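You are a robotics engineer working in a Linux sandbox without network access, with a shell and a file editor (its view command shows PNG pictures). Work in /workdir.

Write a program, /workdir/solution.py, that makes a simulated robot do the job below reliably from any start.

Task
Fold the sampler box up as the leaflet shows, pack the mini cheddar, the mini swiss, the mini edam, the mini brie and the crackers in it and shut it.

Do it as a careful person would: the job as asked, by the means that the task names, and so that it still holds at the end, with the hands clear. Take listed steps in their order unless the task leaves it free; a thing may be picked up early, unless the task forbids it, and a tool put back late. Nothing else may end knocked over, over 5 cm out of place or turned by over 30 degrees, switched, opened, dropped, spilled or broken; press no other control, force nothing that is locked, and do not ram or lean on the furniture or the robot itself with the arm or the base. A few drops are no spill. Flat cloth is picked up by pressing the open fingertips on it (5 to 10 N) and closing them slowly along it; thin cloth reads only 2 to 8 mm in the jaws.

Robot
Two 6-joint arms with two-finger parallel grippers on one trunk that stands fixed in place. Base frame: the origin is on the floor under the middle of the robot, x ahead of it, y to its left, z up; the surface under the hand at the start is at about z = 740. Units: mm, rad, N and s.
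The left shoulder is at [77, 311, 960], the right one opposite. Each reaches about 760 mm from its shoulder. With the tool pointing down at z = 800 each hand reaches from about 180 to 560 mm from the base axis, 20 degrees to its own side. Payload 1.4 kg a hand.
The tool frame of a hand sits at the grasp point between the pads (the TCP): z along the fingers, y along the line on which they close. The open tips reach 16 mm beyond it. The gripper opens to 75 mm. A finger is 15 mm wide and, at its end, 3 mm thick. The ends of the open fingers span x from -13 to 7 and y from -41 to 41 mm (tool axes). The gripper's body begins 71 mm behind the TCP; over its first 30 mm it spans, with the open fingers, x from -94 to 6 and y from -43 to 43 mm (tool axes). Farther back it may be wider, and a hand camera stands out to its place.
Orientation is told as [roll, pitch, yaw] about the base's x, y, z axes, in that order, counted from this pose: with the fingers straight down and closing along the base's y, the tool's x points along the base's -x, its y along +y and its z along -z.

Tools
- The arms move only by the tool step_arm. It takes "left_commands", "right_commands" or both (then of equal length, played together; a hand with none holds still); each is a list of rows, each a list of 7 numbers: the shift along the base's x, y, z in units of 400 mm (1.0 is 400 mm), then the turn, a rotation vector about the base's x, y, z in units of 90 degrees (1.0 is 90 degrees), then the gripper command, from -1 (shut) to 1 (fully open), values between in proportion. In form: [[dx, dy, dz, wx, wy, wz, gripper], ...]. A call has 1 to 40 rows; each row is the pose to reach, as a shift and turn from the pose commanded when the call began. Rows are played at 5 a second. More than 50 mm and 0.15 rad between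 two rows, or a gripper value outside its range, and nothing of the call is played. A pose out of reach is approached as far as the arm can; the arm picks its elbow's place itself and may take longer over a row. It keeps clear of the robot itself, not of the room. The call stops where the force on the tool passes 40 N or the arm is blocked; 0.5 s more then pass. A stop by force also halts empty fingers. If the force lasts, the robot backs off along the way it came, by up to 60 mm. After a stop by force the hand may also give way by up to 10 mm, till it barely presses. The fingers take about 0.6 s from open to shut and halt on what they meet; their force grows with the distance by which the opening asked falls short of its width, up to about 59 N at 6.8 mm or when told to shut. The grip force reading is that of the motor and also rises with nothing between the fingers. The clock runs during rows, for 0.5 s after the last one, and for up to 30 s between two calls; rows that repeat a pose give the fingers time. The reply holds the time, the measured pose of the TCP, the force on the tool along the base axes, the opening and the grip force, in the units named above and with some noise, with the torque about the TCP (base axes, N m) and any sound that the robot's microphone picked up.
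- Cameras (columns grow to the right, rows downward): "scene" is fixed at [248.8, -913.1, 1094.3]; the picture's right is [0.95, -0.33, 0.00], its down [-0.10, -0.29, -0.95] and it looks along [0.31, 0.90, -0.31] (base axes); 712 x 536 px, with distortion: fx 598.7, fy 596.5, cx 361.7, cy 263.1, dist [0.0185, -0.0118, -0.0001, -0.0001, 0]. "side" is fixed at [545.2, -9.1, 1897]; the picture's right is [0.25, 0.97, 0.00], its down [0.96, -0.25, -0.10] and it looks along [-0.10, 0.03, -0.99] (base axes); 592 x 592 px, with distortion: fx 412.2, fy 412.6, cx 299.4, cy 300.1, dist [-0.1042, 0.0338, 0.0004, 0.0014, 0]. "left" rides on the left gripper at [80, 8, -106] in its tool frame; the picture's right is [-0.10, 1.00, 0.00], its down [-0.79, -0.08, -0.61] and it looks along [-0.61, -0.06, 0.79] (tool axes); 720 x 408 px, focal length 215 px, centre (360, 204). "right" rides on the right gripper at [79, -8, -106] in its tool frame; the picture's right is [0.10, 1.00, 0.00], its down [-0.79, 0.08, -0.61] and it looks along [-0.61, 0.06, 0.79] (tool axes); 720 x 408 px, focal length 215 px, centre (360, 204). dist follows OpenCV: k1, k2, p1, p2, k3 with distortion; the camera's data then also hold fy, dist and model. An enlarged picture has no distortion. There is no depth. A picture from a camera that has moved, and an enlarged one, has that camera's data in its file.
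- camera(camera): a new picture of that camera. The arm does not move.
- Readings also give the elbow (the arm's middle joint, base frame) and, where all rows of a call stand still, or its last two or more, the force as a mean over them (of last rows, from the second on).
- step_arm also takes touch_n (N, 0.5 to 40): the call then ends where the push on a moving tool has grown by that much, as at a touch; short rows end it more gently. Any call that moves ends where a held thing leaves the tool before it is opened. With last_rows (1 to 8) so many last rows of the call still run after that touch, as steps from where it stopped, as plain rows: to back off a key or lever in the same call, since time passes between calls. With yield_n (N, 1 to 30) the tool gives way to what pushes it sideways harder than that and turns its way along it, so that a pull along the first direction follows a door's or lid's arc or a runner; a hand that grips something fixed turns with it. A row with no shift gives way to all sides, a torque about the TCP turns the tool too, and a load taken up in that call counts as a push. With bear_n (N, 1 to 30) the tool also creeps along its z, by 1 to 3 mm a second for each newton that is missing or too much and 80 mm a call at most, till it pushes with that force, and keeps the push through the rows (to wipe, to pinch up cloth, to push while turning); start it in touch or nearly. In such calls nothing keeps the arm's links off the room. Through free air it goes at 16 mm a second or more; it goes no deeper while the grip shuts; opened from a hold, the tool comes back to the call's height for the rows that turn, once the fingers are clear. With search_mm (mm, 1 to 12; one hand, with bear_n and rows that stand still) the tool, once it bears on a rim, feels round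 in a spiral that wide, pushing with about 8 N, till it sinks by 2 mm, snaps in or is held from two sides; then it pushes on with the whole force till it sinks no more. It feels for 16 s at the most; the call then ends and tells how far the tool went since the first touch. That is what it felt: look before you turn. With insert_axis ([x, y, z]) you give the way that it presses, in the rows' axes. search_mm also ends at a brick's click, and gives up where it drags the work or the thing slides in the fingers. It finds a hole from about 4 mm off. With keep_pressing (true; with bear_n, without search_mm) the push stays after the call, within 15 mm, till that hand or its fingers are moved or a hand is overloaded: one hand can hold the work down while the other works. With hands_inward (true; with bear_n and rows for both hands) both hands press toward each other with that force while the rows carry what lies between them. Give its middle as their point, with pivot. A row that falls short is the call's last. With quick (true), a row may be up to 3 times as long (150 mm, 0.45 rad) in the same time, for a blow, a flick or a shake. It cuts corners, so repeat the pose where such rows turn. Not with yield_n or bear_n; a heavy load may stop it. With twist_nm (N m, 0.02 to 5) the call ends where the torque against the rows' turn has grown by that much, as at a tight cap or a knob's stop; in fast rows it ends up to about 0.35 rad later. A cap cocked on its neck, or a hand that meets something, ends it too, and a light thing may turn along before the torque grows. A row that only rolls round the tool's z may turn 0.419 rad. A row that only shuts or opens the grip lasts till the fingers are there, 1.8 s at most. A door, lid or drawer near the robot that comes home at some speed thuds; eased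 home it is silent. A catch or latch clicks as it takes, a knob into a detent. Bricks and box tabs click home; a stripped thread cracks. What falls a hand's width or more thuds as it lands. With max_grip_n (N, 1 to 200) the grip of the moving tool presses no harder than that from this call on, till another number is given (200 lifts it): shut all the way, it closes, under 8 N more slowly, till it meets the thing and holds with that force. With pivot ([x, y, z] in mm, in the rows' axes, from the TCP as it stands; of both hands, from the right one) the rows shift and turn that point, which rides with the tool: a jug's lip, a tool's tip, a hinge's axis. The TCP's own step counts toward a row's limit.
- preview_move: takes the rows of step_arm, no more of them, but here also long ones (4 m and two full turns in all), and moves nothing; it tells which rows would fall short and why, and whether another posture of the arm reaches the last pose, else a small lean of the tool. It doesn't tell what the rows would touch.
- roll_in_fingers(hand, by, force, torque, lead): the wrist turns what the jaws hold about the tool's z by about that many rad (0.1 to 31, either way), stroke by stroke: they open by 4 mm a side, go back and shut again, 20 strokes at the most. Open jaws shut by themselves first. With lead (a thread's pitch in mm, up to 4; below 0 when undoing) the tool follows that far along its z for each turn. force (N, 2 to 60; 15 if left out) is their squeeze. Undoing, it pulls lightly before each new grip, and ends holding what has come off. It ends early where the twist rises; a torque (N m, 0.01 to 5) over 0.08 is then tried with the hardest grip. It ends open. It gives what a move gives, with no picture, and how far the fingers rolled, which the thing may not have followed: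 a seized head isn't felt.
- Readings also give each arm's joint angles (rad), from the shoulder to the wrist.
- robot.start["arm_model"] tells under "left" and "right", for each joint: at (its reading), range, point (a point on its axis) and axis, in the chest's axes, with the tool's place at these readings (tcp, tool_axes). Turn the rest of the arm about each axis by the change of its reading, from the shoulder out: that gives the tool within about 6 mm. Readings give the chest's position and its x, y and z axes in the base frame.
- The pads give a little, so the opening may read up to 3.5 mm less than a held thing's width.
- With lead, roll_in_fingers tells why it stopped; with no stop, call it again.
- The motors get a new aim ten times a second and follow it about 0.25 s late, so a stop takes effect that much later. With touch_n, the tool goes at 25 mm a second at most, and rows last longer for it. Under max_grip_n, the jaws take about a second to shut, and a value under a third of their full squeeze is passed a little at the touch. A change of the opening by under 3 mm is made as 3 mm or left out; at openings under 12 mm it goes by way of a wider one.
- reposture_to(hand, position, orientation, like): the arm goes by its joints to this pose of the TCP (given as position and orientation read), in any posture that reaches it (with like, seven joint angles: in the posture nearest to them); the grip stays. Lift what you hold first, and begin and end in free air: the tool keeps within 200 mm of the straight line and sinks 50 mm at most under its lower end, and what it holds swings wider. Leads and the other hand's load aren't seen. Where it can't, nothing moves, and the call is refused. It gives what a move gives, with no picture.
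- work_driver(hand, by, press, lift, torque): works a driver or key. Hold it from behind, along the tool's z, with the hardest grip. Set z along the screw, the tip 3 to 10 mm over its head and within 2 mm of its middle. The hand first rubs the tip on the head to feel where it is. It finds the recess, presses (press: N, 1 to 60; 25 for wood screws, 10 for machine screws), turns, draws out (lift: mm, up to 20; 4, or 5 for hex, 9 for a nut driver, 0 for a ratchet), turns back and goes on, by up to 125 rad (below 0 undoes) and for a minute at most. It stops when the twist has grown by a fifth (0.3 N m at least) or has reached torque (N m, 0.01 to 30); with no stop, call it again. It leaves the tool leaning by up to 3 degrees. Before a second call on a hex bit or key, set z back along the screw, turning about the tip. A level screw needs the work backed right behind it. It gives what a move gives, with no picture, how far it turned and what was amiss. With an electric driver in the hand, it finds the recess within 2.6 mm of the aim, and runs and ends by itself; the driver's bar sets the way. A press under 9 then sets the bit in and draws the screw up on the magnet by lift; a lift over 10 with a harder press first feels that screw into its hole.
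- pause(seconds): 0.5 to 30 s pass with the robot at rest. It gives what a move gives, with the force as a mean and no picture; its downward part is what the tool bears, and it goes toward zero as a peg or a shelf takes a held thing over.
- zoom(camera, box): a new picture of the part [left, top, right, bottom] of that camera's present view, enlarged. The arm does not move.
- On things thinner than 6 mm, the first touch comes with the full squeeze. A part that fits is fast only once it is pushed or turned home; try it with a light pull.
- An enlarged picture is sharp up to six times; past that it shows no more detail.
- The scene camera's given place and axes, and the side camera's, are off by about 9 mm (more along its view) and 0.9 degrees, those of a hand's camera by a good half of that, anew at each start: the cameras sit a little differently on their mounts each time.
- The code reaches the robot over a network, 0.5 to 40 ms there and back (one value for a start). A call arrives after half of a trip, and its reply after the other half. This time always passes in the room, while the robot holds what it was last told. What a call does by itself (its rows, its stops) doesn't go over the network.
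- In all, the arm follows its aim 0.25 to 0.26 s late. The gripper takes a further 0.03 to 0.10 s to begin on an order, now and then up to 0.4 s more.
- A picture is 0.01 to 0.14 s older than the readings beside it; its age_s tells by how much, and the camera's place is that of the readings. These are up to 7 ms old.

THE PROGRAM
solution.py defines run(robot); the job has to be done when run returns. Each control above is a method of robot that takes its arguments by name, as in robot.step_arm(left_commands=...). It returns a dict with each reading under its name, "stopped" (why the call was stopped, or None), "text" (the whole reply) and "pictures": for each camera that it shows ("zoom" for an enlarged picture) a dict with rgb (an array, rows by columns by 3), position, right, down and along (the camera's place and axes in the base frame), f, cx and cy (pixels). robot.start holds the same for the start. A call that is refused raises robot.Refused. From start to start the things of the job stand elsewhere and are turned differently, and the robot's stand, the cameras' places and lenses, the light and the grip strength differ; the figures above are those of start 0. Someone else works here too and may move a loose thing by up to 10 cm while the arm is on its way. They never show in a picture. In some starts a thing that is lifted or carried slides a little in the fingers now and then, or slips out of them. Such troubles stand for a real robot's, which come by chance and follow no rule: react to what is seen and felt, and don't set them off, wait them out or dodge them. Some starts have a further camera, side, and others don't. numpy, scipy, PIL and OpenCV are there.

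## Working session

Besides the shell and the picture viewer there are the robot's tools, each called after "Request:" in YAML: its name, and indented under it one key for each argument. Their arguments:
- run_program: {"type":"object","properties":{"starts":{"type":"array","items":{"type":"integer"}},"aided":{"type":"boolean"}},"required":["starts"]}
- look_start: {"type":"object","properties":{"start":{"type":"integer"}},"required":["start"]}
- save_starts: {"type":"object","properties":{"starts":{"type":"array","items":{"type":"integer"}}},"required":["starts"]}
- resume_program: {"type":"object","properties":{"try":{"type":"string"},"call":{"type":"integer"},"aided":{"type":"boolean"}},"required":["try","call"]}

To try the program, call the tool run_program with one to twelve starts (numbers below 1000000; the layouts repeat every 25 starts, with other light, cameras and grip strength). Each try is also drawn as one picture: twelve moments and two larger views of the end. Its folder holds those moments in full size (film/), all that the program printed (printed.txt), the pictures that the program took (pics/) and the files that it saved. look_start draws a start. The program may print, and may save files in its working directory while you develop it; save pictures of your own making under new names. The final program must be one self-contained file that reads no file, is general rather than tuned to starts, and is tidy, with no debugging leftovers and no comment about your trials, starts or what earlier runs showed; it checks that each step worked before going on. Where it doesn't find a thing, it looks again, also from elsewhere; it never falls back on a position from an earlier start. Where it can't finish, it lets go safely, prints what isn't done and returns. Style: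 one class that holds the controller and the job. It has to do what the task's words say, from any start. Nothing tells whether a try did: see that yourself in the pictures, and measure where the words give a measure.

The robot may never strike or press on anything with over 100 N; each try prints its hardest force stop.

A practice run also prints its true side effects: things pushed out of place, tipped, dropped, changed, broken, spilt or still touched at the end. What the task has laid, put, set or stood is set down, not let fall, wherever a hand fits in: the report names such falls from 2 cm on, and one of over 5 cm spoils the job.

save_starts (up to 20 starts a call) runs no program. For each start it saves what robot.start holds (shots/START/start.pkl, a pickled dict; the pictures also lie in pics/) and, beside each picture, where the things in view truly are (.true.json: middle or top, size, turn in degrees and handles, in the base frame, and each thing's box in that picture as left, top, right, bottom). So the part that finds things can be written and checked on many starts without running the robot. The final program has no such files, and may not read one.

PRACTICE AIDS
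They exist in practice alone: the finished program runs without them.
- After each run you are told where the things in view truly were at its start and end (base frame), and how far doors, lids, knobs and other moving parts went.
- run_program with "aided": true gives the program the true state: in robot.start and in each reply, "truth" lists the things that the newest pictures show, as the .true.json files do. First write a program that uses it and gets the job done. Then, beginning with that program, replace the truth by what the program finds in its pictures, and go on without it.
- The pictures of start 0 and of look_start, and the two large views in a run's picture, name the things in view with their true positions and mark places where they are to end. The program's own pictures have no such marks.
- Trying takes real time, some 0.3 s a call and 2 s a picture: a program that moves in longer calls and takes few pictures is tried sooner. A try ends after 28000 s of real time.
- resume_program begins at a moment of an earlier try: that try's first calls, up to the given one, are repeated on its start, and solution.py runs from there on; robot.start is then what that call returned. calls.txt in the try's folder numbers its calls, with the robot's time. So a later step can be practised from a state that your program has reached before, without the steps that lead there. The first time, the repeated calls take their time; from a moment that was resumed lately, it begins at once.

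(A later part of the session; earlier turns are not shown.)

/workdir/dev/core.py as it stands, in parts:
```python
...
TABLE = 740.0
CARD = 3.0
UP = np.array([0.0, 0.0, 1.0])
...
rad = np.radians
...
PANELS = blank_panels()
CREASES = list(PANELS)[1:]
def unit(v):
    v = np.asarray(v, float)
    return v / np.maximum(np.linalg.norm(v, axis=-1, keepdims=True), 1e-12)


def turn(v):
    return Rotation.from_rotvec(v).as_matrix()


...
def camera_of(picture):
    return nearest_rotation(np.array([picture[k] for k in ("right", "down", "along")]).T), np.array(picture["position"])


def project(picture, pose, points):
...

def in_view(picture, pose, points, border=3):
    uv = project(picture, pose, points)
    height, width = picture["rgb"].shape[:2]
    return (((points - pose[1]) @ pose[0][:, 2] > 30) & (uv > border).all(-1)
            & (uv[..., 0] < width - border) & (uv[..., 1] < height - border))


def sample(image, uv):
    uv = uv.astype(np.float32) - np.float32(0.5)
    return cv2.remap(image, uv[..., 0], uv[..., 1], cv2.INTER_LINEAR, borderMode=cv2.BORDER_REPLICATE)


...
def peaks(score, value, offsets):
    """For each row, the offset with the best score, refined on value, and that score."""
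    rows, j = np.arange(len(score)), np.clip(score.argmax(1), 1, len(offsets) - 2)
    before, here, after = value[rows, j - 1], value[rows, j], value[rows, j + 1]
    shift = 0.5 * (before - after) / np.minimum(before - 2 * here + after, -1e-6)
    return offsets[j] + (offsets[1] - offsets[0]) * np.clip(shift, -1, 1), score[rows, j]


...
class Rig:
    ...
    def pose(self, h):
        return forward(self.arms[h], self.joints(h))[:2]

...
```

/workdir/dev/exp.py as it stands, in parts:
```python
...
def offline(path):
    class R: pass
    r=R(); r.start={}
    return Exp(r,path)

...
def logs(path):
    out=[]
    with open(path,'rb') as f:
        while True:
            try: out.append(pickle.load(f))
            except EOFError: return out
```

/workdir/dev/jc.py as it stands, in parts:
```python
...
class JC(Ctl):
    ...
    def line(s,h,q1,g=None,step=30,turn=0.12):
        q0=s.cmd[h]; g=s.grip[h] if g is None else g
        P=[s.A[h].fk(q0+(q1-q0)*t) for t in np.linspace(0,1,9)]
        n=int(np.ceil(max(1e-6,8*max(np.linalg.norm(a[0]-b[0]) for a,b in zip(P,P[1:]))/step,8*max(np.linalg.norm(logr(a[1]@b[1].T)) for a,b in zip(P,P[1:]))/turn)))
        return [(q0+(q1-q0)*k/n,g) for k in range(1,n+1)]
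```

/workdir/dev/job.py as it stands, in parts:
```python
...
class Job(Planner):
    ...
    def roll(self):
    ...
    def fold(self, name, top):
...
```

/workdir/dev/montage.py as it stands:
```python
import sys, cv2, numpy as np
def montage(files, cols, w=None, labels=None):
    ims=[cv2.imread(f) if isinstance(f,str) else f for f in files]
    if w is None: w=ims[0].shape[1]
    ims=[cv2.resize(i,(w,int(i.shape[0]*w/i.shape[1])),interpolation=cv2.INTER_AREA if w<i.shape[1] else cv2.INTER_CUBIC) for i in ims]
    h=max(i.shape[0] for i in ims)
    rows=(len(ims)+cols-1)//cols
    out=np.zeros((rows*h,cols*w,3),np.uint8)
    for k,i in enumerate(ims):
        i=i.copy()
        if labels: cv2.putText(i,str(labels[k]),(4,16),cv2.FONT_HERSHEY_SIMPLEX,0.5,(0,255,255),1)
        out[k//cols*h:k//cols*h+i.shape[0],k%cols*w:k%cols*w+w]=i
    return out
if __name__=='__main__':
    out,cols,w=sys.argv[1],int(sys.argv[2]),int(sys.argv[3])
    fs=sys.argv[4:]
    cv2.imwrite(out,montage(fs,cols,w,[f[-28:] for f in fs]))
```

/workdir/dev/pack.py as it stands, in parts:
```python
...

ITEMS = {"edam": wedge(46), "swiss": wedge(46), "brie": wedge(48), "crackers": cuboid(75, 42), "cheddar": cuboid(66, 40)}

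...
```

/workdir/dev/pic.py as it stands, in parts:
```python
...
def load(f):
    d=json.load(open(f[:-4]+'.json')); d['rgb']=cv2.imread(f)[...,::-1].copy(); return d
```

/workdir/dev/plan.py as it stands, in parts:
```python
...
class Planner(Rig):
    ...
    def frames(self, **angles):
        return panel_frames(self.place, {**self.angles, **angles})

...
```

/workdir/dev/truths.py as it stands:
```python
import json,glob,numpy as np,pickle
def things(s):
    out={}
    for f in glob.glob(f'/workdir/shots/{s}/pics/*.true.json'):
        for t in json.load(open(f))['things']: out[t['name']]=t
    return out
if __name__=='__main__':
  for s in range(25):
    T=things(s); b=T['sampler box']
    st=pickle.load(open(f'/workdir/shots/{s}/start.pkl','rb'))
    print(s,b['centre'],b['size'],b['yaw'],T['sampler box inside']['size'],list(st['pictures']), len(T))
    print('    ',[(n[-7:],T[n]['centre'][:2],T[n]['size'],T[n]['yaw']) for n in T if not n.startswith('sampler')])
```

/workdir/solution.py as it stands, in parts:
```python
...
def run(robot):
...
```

View /workdir/dev/m.png

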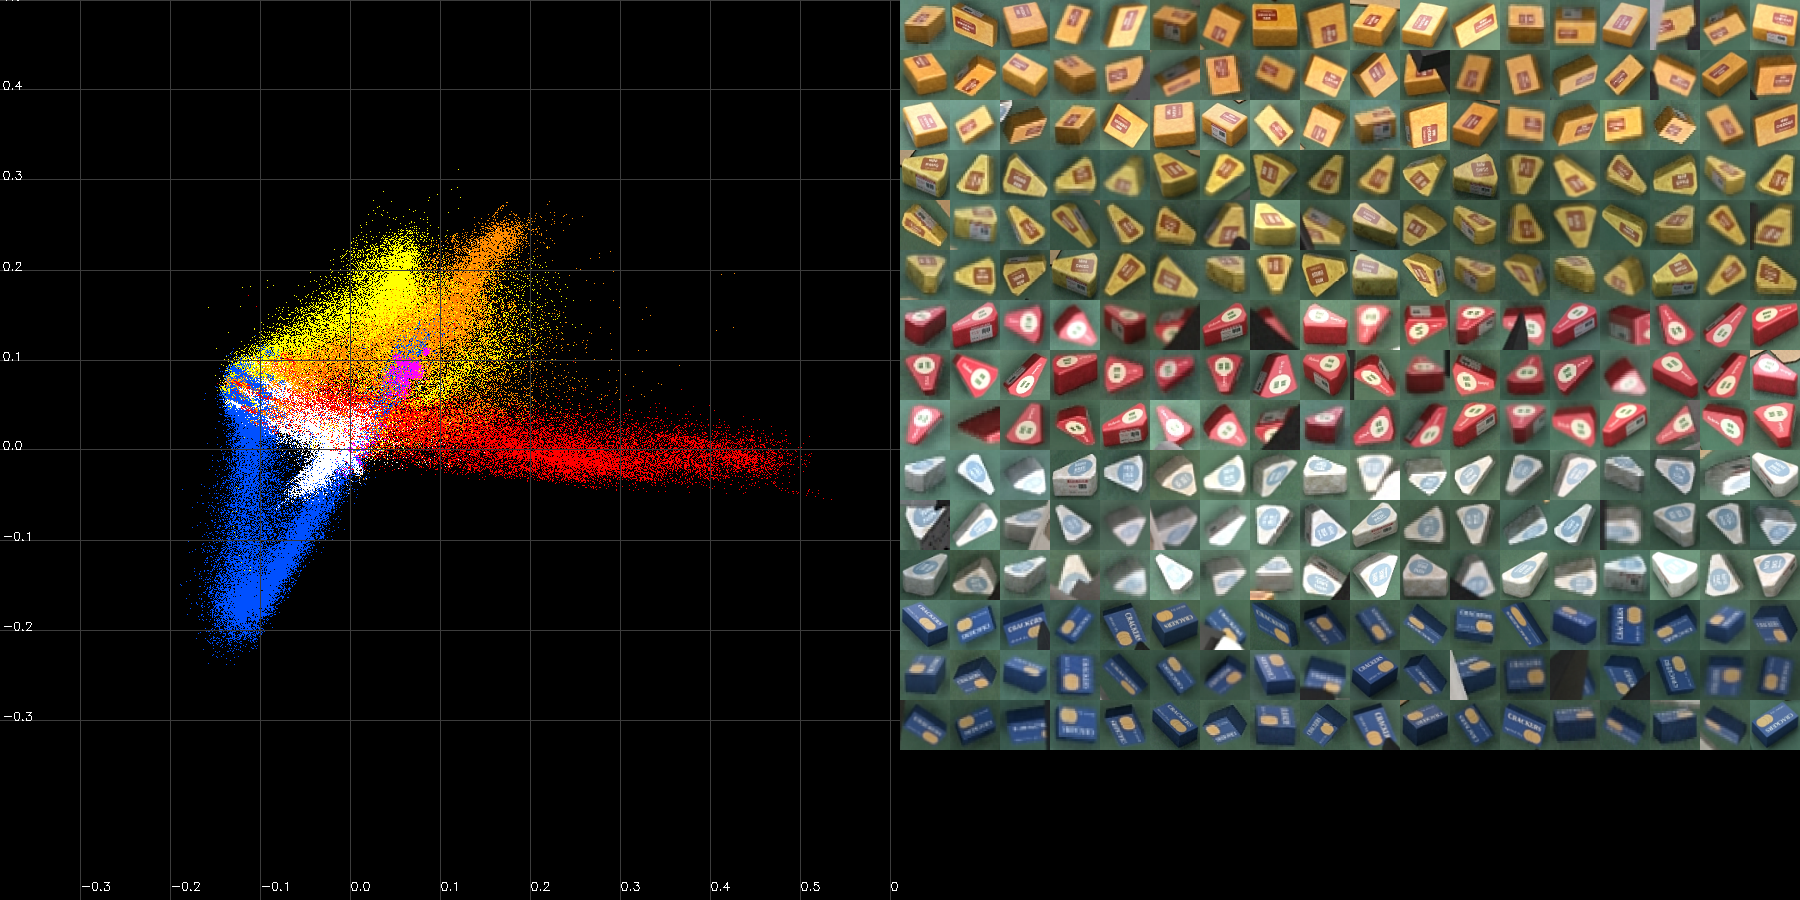

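```bash
cd /workdir/dev; cat feas.txt
```

```text
lift side+ (-90, -50, -10, 30, 70, 110, 160, 210)
360   0.3r   0.8l   0.8l   0.8l   0.8l   0.8l  -0.3l     - 
385   3.6r   3.5r   3.5r   3.4l   3.4l   3.5l   3.5l   3.2l
410   4.1r   4.2r   4.1r   4.1l   4.1l   4.1l   4.1l   4.0l
435   4.4r   4.4r   4.2r   4.3l   4.5l   4.5l   4.5l   4.5l
460   4.2r   4.2r   4.1r   4.1l   4.2l   4.3l   4.6l   4.6l
  0.39 s
lift side- (-90, -50, -10, 30, 70, 110, 160, 210)
360   4.7r   4.7r   4.5r   4.7l   4.7l   4.8l   4.8l   4.8l
385   4.7r   4.4r   4.2l   4.3l   4.6l   4.7l   4.8l   4.8l
410   4.3r   4.2r   3.8r   4.1l   4.2l   4.5l   4.7l   4.8l
435   4.2r   3.9r   3.6r   3.6l   4.0l   4.2l   4.2l   4.3l
460     -      -      -      -      -      -      -      - 
  0.36 s
```

```bash
cd /workdir/dev; cat > vision.py <<'EOF'
from pack import *

NAMES = list(PANELS)
BOUNDS = np.array([[p.outline.min(0), p.outline.max(0)] for p in PANELS.values()], np.float32)
LEAFLET = SimpleNamespace(width=427.0, length=275.0, slope=rad(53))


def ramp(value, low, high):
    return np.clip((value - low) / (high - low), 0, 1)


def study(picture, pose, distance):
    """A view: which pixels show the table, card or something dark, and where the card has edges."""
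    red, green, blue = np.moveaxis(cv2.GaussianBlur(picture["rgb"].astype(np.float32), (0, 0), 0.8), 2, 0)
    total = red + green + blue + 10
    warm, sallow = (red - green) / total, (green - blue) / total
    table = ramp(warm, -0.035, -0.065) * ramp(sallow, 0.01, 0.03)
    card = ramp(warm, 0.012, 0.03) * ramp(warm, 0.17, 0.13) * ramp(sallow, 0.02, 0.04) * ramp(sallow, 0.19, 0.15)
    view = SimpleNamespace(picture=picture, pose=pose, total=total, warm=warm, sallow=sallow, table=table, card=card,
                           pale=ramp(np.hypot(warm, sallow), 0.06, 0.04) * ramp(total, 170, 230), edges={})
    slopes = np.array([[cv2.Sobel(layer, cv2.CV_32F, 1 - axis, axis) / 8 for axis in (0, 1)] for layer in (np.log(total), 4 * warm)])
    scale = float(np.clip(picture["f"] / distance, 0.4, 2.0))
    gx, gy = slopes.transpose(1, 0, 2, 3) / np.sqrt((slopes ** 2).sum((0, 1)) + (0.035 / max(scale, 1)) ** 2)
    near_card = cv2.dilate(card, np.ones((7, 7), np.uint8))
    tensor = np.dstack([(gx * gx).sum(0), (gx * gy).sum(0), (gy * gy).sum(0)]).astype(np.float32) * near_card[..., None]
    known = np.minimum(card + table, 1)
    for blur in (3.0, 0.8):
        view.edges[blur] = cv2.GaussianBlur(np.dstack([tensor * max(1, blur / 1.5), known]), (0, 0), blur * scale)
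    return view


def probe(view, image, points):
    """The image's values where points of shape (m, n, 3) show, and nought outside the picture."""
    uv = project(view.picture, view.pose, points)
    values = sample(image, uv)
    return (values.T * in_view(view.picture, view.pose, points, uv=uv).T).T


def panel_marks(name, step=7.0):
    """Points on a panel's rims with the rims' directions, and points that fill it."""
    outline, rims = PANELS[name].outline, []
    for a, b in zip(outline, np.roll(outline, -1, 0)):
        along, count = unit(b - a), int(np.linalg.norm(b - a) / step + 0.5)
        for i in range(count):
            p = a + (b - a) * (i + 0.5) / count
            beyond = (float(p[0] + 0.6 * along[1]), float(p[1] - 0.6 * along[0]))
            creased = any(cv2.pointPolygonTest(other.outline, beyond, False) > 0 for other in PANELS.values())
            rims += [[*p, z * CARD / 2, *along, 0] for z in ((-1,) if creased else (-1, 1))]
    low, high = outline.min(0), outline.max(0)
    grid = product(*(np.linspace(a + 2.5, b - 2.5, int((b - a) ** 0.5 / 1.5) + 1) for a, b in zip(low, high)))
    return np.array(rims), np.array([[x, y, 0] for x, y in grid if cv2.pointPolygonTest(outline, (float(x), float(y)), True) > 2])


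MARKS = {name: panel_marks(name) for name in NAMES}


def box_frames(states):
    """Axes (k, 14, 3, 3) and origins of the panels for states (k, 16) of x, y, yaw and crease angles, in mm and degrees."""
    axes = {"base": turn(rad(states[:, 2:3]) * UP)}
    origins = {"base": np.c_[states[:, :2], np.full(len(states), TABLE + CARD / 2)]}
    for name, angles in zip(CREASES, rad(states[:, 3:]).T):
        panel = PANELS[name]
        axes[name] = axes[panel.parent] @ turn(angles[:, None] * panel.axis)
        origins[name] = origins[panel.parent] + (axes[panel.parent] - axes[name]) @ panel.point
    return (np.stack([frames[name] for name in NAMES], 1).astype(np.float32) for frames in (axes, origins))


def box_score(views, states, names, blur, stride=1, shadowed=True):
    """How well the rims of the named panels meet edges and their faces keep off the table's colour, for each state."""
    axes, origins = box_frames(states)

    def placed(part, columns, moved=True):
        return np.concatenate([MARKS[name][part][::stride, columns].astype(np.float32) @ axes[:, NAMES.index(name)].transpose(0, 2, 1)
                               + moved * origins[:, NAMES.index(name), None] for name in names], 1)

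    rims, directions, faces = placed(0, slice(3)), placed(0, slice(3, 6), False), placed(1, slice(3))
    local = (rims[:, None] - origins[:, :, None]) @ axes if shadowed else None
    score = np.zeros(len(states))
    for view in views:
        uv = project(view.picture, view.pose, rims)
        weight = in_view(view.picture, view.pose, rims, uv=uv)
        if shadowed:
            eye = (view.pose[1].astype(np.float32) - origins[:, :, None]) @ axes
            share = local[..., 2] / (local[..., 2] - eye[..., 2] + 1e-6)
            hit = (share > 6e-4) & (share < 1)
            for i in (0, 1):
                spot = local[..., i] + share * (eye[..., i] - local[..., i])
                hit &= (spot > BOUNDS[:, 0, i, None]) & (spot < BOUNDS[:, 1, i, None])
            weight &= ~hit.any(1)
        along = project(view.picture, view.pose, rims + directions) - uv
        length = np.linalg.norm(along, axis=-1) + 1e-6
        (tx, ty), (xx, xy, yy, known) = np.moveaxis(along, -1, 0) / length, np.moveaxis(sample(view.edges[blur], uv), -1, 0)
        across = ty * ty * xx - 2 * tx * ty * xy + tx * tx * yy
        foreshortened = length * np.linalg.norm(rims - view.pose[1], axis=-1) / view.picture["f"]
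        score += (weight * np.minimum(foreshortened, 1) * (1.3 * across - 0.3 * (xx + yy) - 0.15 * known)).sum(1)
        score -= 0.7 * probe(view, view.table, faces).sum(1)
    return score * stride


def subtree(name):
    return [name] + [n for child in CREASES if PANELS[child].parent == name for n in subtree(child)]


def fit_box(views, state, loose=()):
    """The box's state near a guess; the loose creases may have any angle."""
    state = np.array(state, float)

    def scan(index, offsets, names, blur, pull=0.0, **options):
        states = state + offsets[:, None] * (np.arange(len(state)) == index)
        score = box_score(views, states, names, blur, **options) - pull * np.abs(offsets)
        state[index] += peaks(score[None], score[None], offsets)[0][0]

    firm = [name for name in NAMES if not any(name in subtree(other) for other in loose)]
    for step in (12.0, 12.0, 12.0, 12.0, 4.0):
        moves = np.array(list(product(np.arange(-3, 4) * step, np.arange(-3, 4) * step, np.arange(-2, 3) * step / 3)))
        states = state + np.pad(moves, ((0, 0), (0, len(CREASES))))
        state = states[(box_score(views, states, firm, 3.0, 3, False) - 0.03 * np.abs(moves).sum(1)).argmax()]
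    for name in [name for name in CREASES if name not in firm and name != "top"]:
        index, lever = 3 + CREASES.index(name), np.ptp(PANELS[name].outline @ np.cross(UP, PANELS[name].axis)[:2])
        low, high = (-70, 150) if "ear" in name else (-6, 125)
        scan(index, np.arange(low, high, 150 / lever) - state[index], [name], 3.0, 0.01)
    for blur, reach in ((3.0, 4.0), (0.8, 2.0), (0.8, 1.0)):
        offsets = np.linspace(-reach, reach, 5)
        for index, lever in enumerate((1, 1, 3)):
            scan(index, offsets / lever, NAMES, blur, stride=3)
        for index, name in enumerate(CREASES, 3):
            if name != "top":
                scan(index, np.linspace(-1.5, 1.5, 7) * reach / {"back": 4, "lid": 3}.get(name, 1), subtree(name), blur, 0.02,
                     stride=3 if name in ("back", "lid") else 1)
    return state


def locate_furniture(views, place, cell=4.0):
    """The table's lowest and highest corner, and the place (x, y, yaw) of the middle of the leaflet's foot."""
    xs, ys = np.arange(60, 1100, cell), np.arange(-900, 900, cell)
    ground = np.stack(np.broadcast_arrays(xs[:, None], ys[None], TABLE), -1)
    green, pale = (np.max([probe(view, getattr(view, n), ground) for view in views], 0) for n in ("table", "pale"))
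    half, best = int(260 / cell), (-np.inf, None)
    votes = cv2.copyMakeBorder(np.where(green > 0.5, 1, -pale).astype(np.float32), half, half, half, half, cv2.BORDER_CONSTANT, value=0)
    offsets = np.stack(np.meshgrid(*[np.arange(-half, half + 1) * cell] * 2, indexing="ij"), -1)
    for yaw in rad(np.arange(-45, 46, 1.5)):
        behind, along = np.moveaxis(offsets @ turn(UP * yaw)[:2, :2], -1, 0)
        inside = (behind > 0) & (abs(along) < LEAFLET.width / 2)
        kernel = np.where(inside, -1.0 * (behind < 40), (abs(behind) < 30) & (abs(along) < LEAFLET.width / 2 + 40))
        score = cv2.matchTemplate(votes, kernel.astype(np.float32), cv2.TM_CCORR) / np.abs(kernel).sum() - (xs < place[0])[:, None]
        i, j = np.unravel_index(score.argmax(), score.shape)
        best = max(best, (score[i, j], np.array([xs[i], ys[j], yaw])), key=lambda b: b[0])
    steep = [view for view in views if view.pose[1][2] - TABLE > 2 * (place[0] - 150 - view.pose[1][0])] or views
    top = np.max([probe(view, view.table * (view.total > 0.6 * np.median(view.total[view.table > 0.5])), ground) for view in steep], 0)
    rows, columns = (np.flatnonzero(counts > 0.25 * counts.max()) for counts in (top.sum(1), green.sum(0)))
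    return np.array([[xs[rows[0]] - cell / 2, ys[columns[0]]], [xs[rows[-1]], ys[columns[-1]]]]), best[1] if best[0] > 0.5 else None


def item_evidence(view, name):
    """For each pixel, how much it speaks for an item: its own colours do, the table's and the card's against."""
    warm, sallow = view.warm, view.sallow
    own = {"cheddar": ramp(warm, 0.085, 0.11) * ramp(sallow, 0.1, 0.13),
           "swiss": ramp(warm, -0.03, 0) * ramp(warm, 0.11, 0.08) * ramp(sallow - 0.5 * warm, 0.085, 0.115),
           "edam": ramp(warm, 0.1, 0.15) * ramp(sallow, 0.06, 0.03),
           "brie": view.pale + ramp(sallow, -0.01, -0.03) * ramp(view.total, 280, 340),
           "crackers": ramp(sallow, -0.05, -0.08) * ramp(warm, -0.03, -0.06)}
    mine = np.minimum(own.pop(name), 1)
    lit = np.maximum(ramp(view.total, 150, 230), ramp(np.hypot(warm, sallow), 0.06, 0.1))
    return mine + (1 - mine) * (0.4 * lit * (1 - view.table) * (1 - 0.8 * view.card) - view.table), mine
EOF
python3 - <<'EOF'
s=open('/workdir/dev/core.py').read()
s=s.replace('''def in_view(picture, pose, points, border=3):
    uv = project(picture, pose, points)
''','''def in_view(picture, pose, points, border=3, uv=None):
    uv = project(picture, pose, points) if uv is None else uv
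''')
open('/workdir/dev/core.py','w').write(s)
EOF
cat > t6.py <<'EOF'
from vision import *
import pickle,time
from truths import things
from montage import montage
ims=[]; out={}
xs,ys=np.arange(1050,100,-4.),np.arange(850,-850,-4.)
g=np.stack(np.broadcast_arrays(xs[:,None],ys[None],TABLE),-1)
for s in range(25):
    st=pickle.load(open(f'/workdir/shots/{s}/start.pkl','rb')); b=things(s)['sampler box']; t=time.time()
    V=[study(p,camera_of(p),1100) for n,p in st['pictures'].items() if n=='side']
    T,L=locate_furniture(V,b['centre']); out[s]=(T,L); print(s,T.tolist(),L[:2],round(np.degrees(L[2])),'%.1f'%(time.time()-t))
    p=st['pictures']['side']; im=(sample(p['rgb'],project(p,camera_of(p),g))*in_view(p,camera_of(p),g)[...,None])[...,::-1].astype(np.uint8).copy()
    px=lambda q:(int((850-q[1])/4),int((1050-q[0])/4)); cv2.rectangle(im,px(T[0]),px(T[1]),(0,0,255)); d=213*np.array([-np.sin(L[2]),np.cos(L[2])]); cv2.line(im,px(L[:2]+d),px(L[:2]-d),(255,0,0))
    ims.append(im)
cv2.imwrite('m.png',montage(ims,5,340,list(range(25)))); pickle.dump(out,open('furn.pkl','wb'))
EOF
python3 t6.py; cat feas.txt | tail -n +15
```

```text
0 [[250.0, -740.0], [960.0, 524.0]] [ 716. -260.] 9 0.2
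1 [[310.0, -604.0], [1032.0, 688.0]] [740. -40.] 9 0.2
2 [[250.0, -564.0], [972.0, 724.0]] [716.  36.] -6 0.1
3 [[254.0, -756.0], [976.0, 516.0]] [ 680. -172.] 0 0.2
4 [[214.0, -708.0], [940.0, 580.0]] [ 708. -116.] -3 0.1
5 [[250.0, -600.0], [968.0, 672.0]] [692. 104.] -6 0.2
6 [[266.0, -600.0], [988.0, 684.0]] [712.  52.] 3 0.1
7 [[242.0, -652.0], [964.0, 620.0]] [684. -40.] 6 0.2
8 [[202.0, -652.0], [920.0, 628.0]] [680. 112.] -7 0.1
9 [[314.0, -632.0], [1032.0, 648.0]] [ 772. -132.] 12 0.1
10 [[214.0, -588.0], [940.0, 688.0]] [648. 144.] -15 0.2
11 [[246.0, -696.0], [968.0, 596.0]] [752.  20.] 0 0.2
12 [[202.0, -532.0], [912.0, 736.0]] [600. 208.] -2 0.1
13 [[242.0, -700.0], [968.0, 596.0]] [696. -92.] 10 0.1
14 [[254.0, -688.0], [968.0, 588.0]] [684. -84.] -14 0.1
15 [[182.0, -608.0], [876.0, 660.0]] [576. -68.] 4 0.1
16 [[318.0, -652.0], [1040.0, 628.0]] [808.   0.] 0 0.2
17 [[254.0, -588.0], [972.0, 692.0]] [660.  96.] 6 0.2
18 [[258.0, -600.0], [984.0, 684.0]] [684. 124.] -6 0.2
19 [[246.0, -692.0], [968.0, 588.0]] [676. -76.] -7 0.1
20 [[250.0, -548.0], [964.0, 728.0]] [664. -20.] -14 0.1
21 [[262.0, -696.0], [984.0, 584.0]] [708. -56.] 7 0.1
22 [[262.0, -688.0], [980.0, 592.0]] [696. -88.] -21 0.1
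23 [[254.0, -632.0], [972.0, 644.0]] [748.  96.] 6 0.1
24 [[202.0, -744.0], [920.0, 504.0]] [ 628. -180.] 4 0.1
fold side+ (-90, -50, -10, 30, 70, 110, 160, 210)
360   0.5r   0.4r  -0.4r  -0.4l   0.4l   0.5l   0.7l   0.6l
```

View /workdir/dev/m.png

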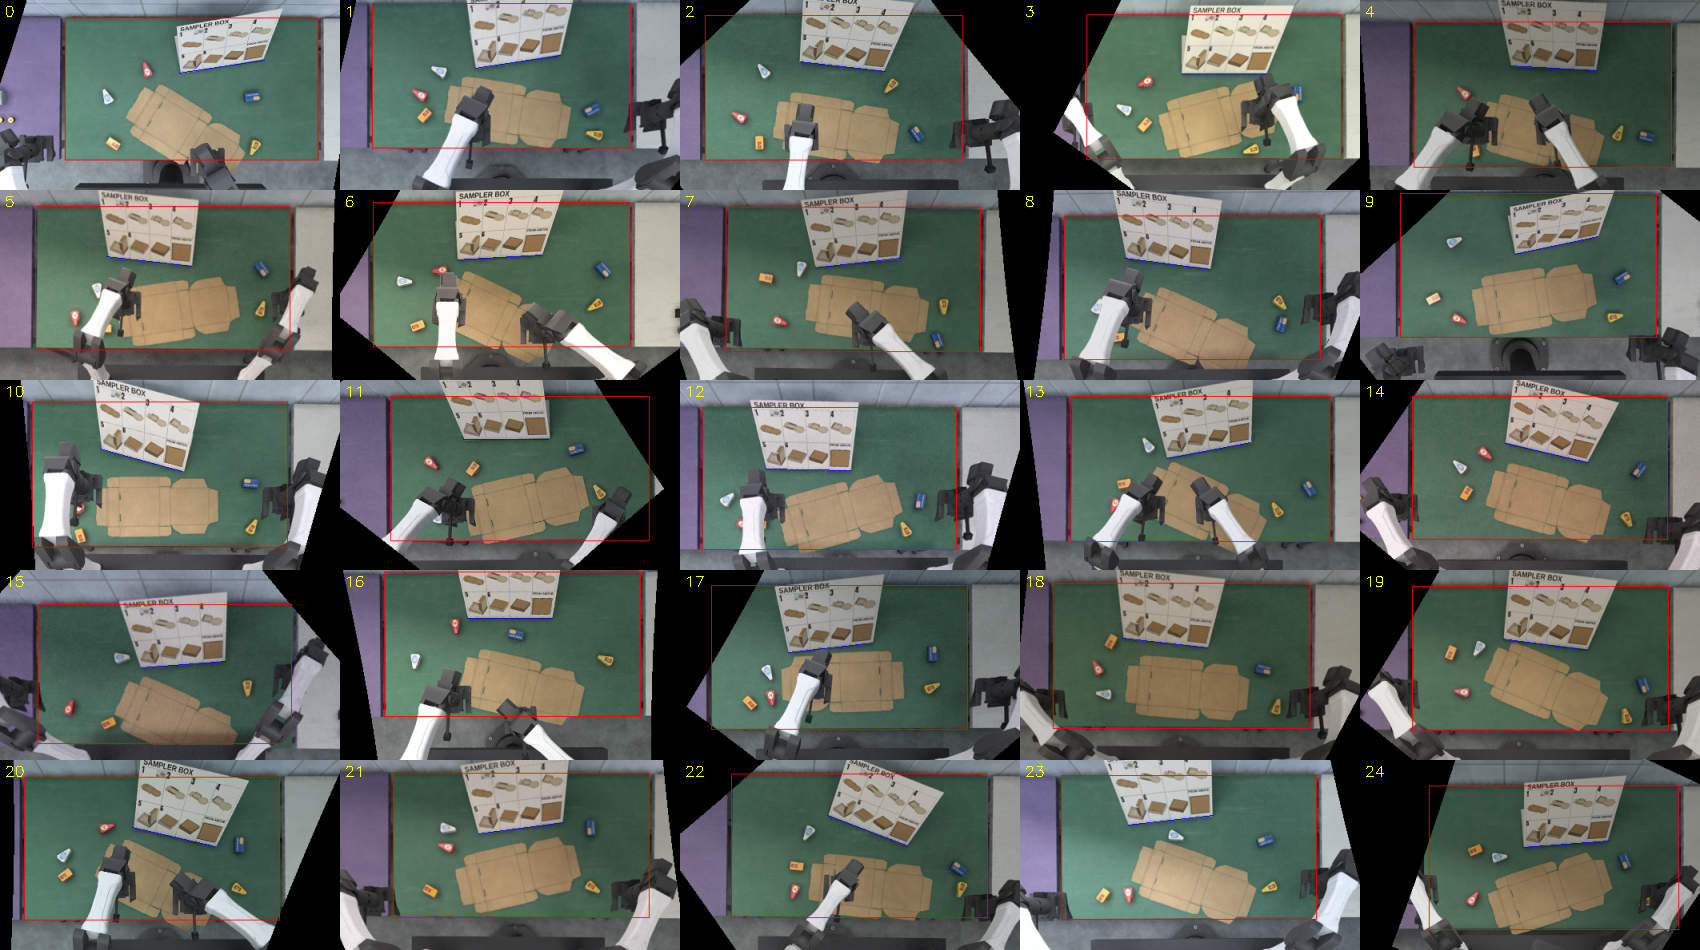

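```bash
cd /workdir/dev; ps aux | grep feas | head -2; cat > t7.py <<'EOF'
from exp import *
import cProfile,pstats
c=offline('/workdir/runs/074_start22/state1495.pkl'); c.blocks=[]; c.table_edge=100.
c.place=np.array([410,0,np.pi]); c.angles={**dict.fromkeys(CREASES,0.),'side+':22}
c.travel=None
def f():
    try: c.fold('side+',152)
    except TypeError: pass
cProfile.run('f()','/tmp/p'); pstats.Stats('/tmp/p').sort_stats('cumtime').print_stats(22)
EOF
python3 t7.py | cut -c1-150 | grep -v '^$'
```

```text
agent     8948  0.0  0.0   4320  2640 ?        S    09:47   0:00 grep feas
fold side+ 2.6 left 1.6 {along: -80, flip: -1, skew: 0, lean: 15, pitch: 30} right 1.6 {spot: (-55, 0), heading: 192, pitch: 30}
Fri Jan  1 09:47:56 2027    /tmp/p
         10951472 function calls in 12.697 seconds
   Ordered by: cumulative time
   List reduced from 167 to 22 due to restriction <22>
   ncalls  tottime  percall  cumtime  percall filename:lineno(function)
        1    0.000    0.000   12.697   12.697 {built-in method builtins.exec}
        1    0.000    0.000   12.697   12.697 <string>:1(<module>)
        1    0.001    0.001   12.697   12.697 /workdir/dev/t7.py:6(f)
        1    0.000    0.000   12.696   12.696 /workdir/dev/job.py:418(fold)
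        1    0.005    0.005   12.695   12.695 /workdir/dev/job.py:405(pinned)
        4    0.009    0.002    9.504    2.376 /workdir/dev/plan.py:107(options)
        2    0.000    0.000    8.113    4.057 /workdir/dev/job.py:427(<lambda>)
        2    0.023    0.012    8.113    4.057 /workdir/dev/job.py:92(fold_options)
      960    0.039    0.000    7.341    0.008 /workdir/dev/job.py:98(family)
    15360    0.084    0.000    7.202    0.000 /workdir/dev/job.py:102(pose)
    15360    0.385    0.000    5.081    0.000 /workdir/dev/job.py:80(edge_key)
        2    0.029    0.015    3.148    1.574 /workdir/dev/plan.py:130(best_pair)
      160    1.239    0.008    2.953    0.018 /workdir/dev/core.py:202(apart)
    38064    2.345    0.000    2.345    0.000 {method 'reduce' of 'numpy.ufunc' objects}
    15446    0.014    0.000    2.146    0.000 /workdir/dev/plan.py:76(frames)
    15446    1.209    0.000    2.132    0.000 /workdir/dev/plan.py:7(panel_frames)
    17160    0.263    0.000    1.864    0.000 /workdir/dev/plan.py:61(hand_axes)
        4    0.009    0.002    1.574    0.394 /workdir/dev/plan.py:83(rate)
        2    0.005    0.003    1.420    0.710 /workdir/dev/job.py:31(pin_options)
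```

```bash
cd /workdir/dev; pkill -f feas.py; cat > t8.py <<'EOF'
from exp import *
c=offline('/workdir/runs/074_start22/state1265.pkl')
np.set_printoptions(precision=1,suppress=True)
for l in logs('/workdir/runs/074_start22/log.pkl'):
    if 1247<l['n']<=1262:
        d=l['left']; print(l['n'],l['rows']['left'],'q',np.degrees(d['q']),'lag',np.degrees(d['cmd']-d['q']),'trim',np.degrees(d['trim']),d['F'])
print(np.degrees(c.arms['left'].range).T, np.degrees(c.arms['left'].at))
a=c.arms['left']; print(np.linalg.norm(np.diff(a.points,axis=0),axis=1))
EOF
python3 t8.py; grep -n "step_arm" /workdir/runs/074_start22/calls.txt | sed -n 1,3p | cut -c1-200
```

```text
1249 21 q [ 14.1  62.   52.7  40.9  92.8 -82.9] lag [-0.1  2.7 -6.   2.8 -0.2 -1.2] trim [0. 0. 0. 0. 0. 0.] [-5.1  0.9 -0. ]
1251 3 q [ 13.1  71.1  43.4  41.6  92.2 -83.5] lag [-0.6  3.8 -7.7  5.1 -1.8 -1.3] trim [-0.4  0.9 -2.7  2.9 -0.8 -0.4] [-4.7  0.6  0.6]
1253 1 q [ 13.1  71.3  43.4  41.9  91.8 -83.6] lag [-0.5  4.4 -7.6  6.2 -1.8 -1. ] trim [-0.4  1.8 -2.7  4.4 -1.2 -0.5] [-5.2  0.8  2. ]
1255 1 q [ 13.1  71.7  42.7  42.5  91.8 -83.5] lag [-0.4  5.  -7.   7.2 -1.9 -0.8] trim [-0.4  2.6 -2.7  5.7 -1.3 -0.5] [-3.4  0.8  3.7]
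1257 1 q [ 13.1  72.   41.9  43.2  91.7 -83.5] lag [-0.3  5.3 -6.5  7.5 -1.7 -0.7] trim [-0.4  3.1 -2.7  6.6 -1.4 -0.5] [-3.7  0.2  5.3]
1259 1 q [ 13.1  72.1  41.7  43.3  91.8 -83.5] lag [-0.3  5.5 -6.4  7.9 -1.6 -0.6] trim [-0.4  3.4 -2.7  7.  -1.4 -0.5] [-0.6 -0.1  5. ]
1261 22 q [ 14.4  40.2  96.1  25.9  92.9 -82.8] lag [-0.1 -1.3 -3.8  3.9 -1.7  0.3] trim [-0.4  3.6 -2.7  7.3 -1.4 -0.5] [-0.4  0.1  0.6]
[[-148.  -88.    2.  -88.    2. -118.]
 [ 173.  118.  175.   88.  178.  118.]] [35.1 23.1 83.6 73.3 90.7 34.4]
[ 45.5 264.  252.2  83.9  52.9]
2:2 3.8 s step_arm
6:6 9.6 s step_arm
9:9 13.2 s step_arm
```

```bash
cd /workdir; wc -l dev/*.py
```

```text
    20 dev/band.py
   601 dev/core.py
     9 dev/crop.py
    36 dev/errmodel.py
    22 dev/errmodel2.py
   106 dev/exp.py
    35 dev/feas.py
    14 dev/geo.py
    54 dev/handfit.py
    26 dev/ident.py
    29 dev/jc.py
   514 dev/job.py
    92 dev/lib.py
    52 dev/model.py
    17 dev/montage.py
   115 dev/pack.py
     3 dev/pic.py
   236 dev/plan.py
    21 dev/rect.py
     5 dev/t1.py
    14 dev/t2.py
     7 dev/t3.py
    11 dev/t4.py
    31 dev/t5.py
    15 dev/t6.py
     9 dev/t7.py
     8 dev/t8.py
    10 dev/t_cal.py
    15 dev/t_core.py
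    10 dev/t_edge.py
     8 dev/t_g4.py
    30 dev/t_guard.py
    30 dev/t_guard2.py
    24 dev/t_guard3.py
     9 dev/t_plan.py
    16 dev/t_tips.py
     6 dev/tb.py
    14 dev/tips.py
     9 dev/tl.py
    12 dev/truths.py
   164 dev/vision.py
  2459 total
```

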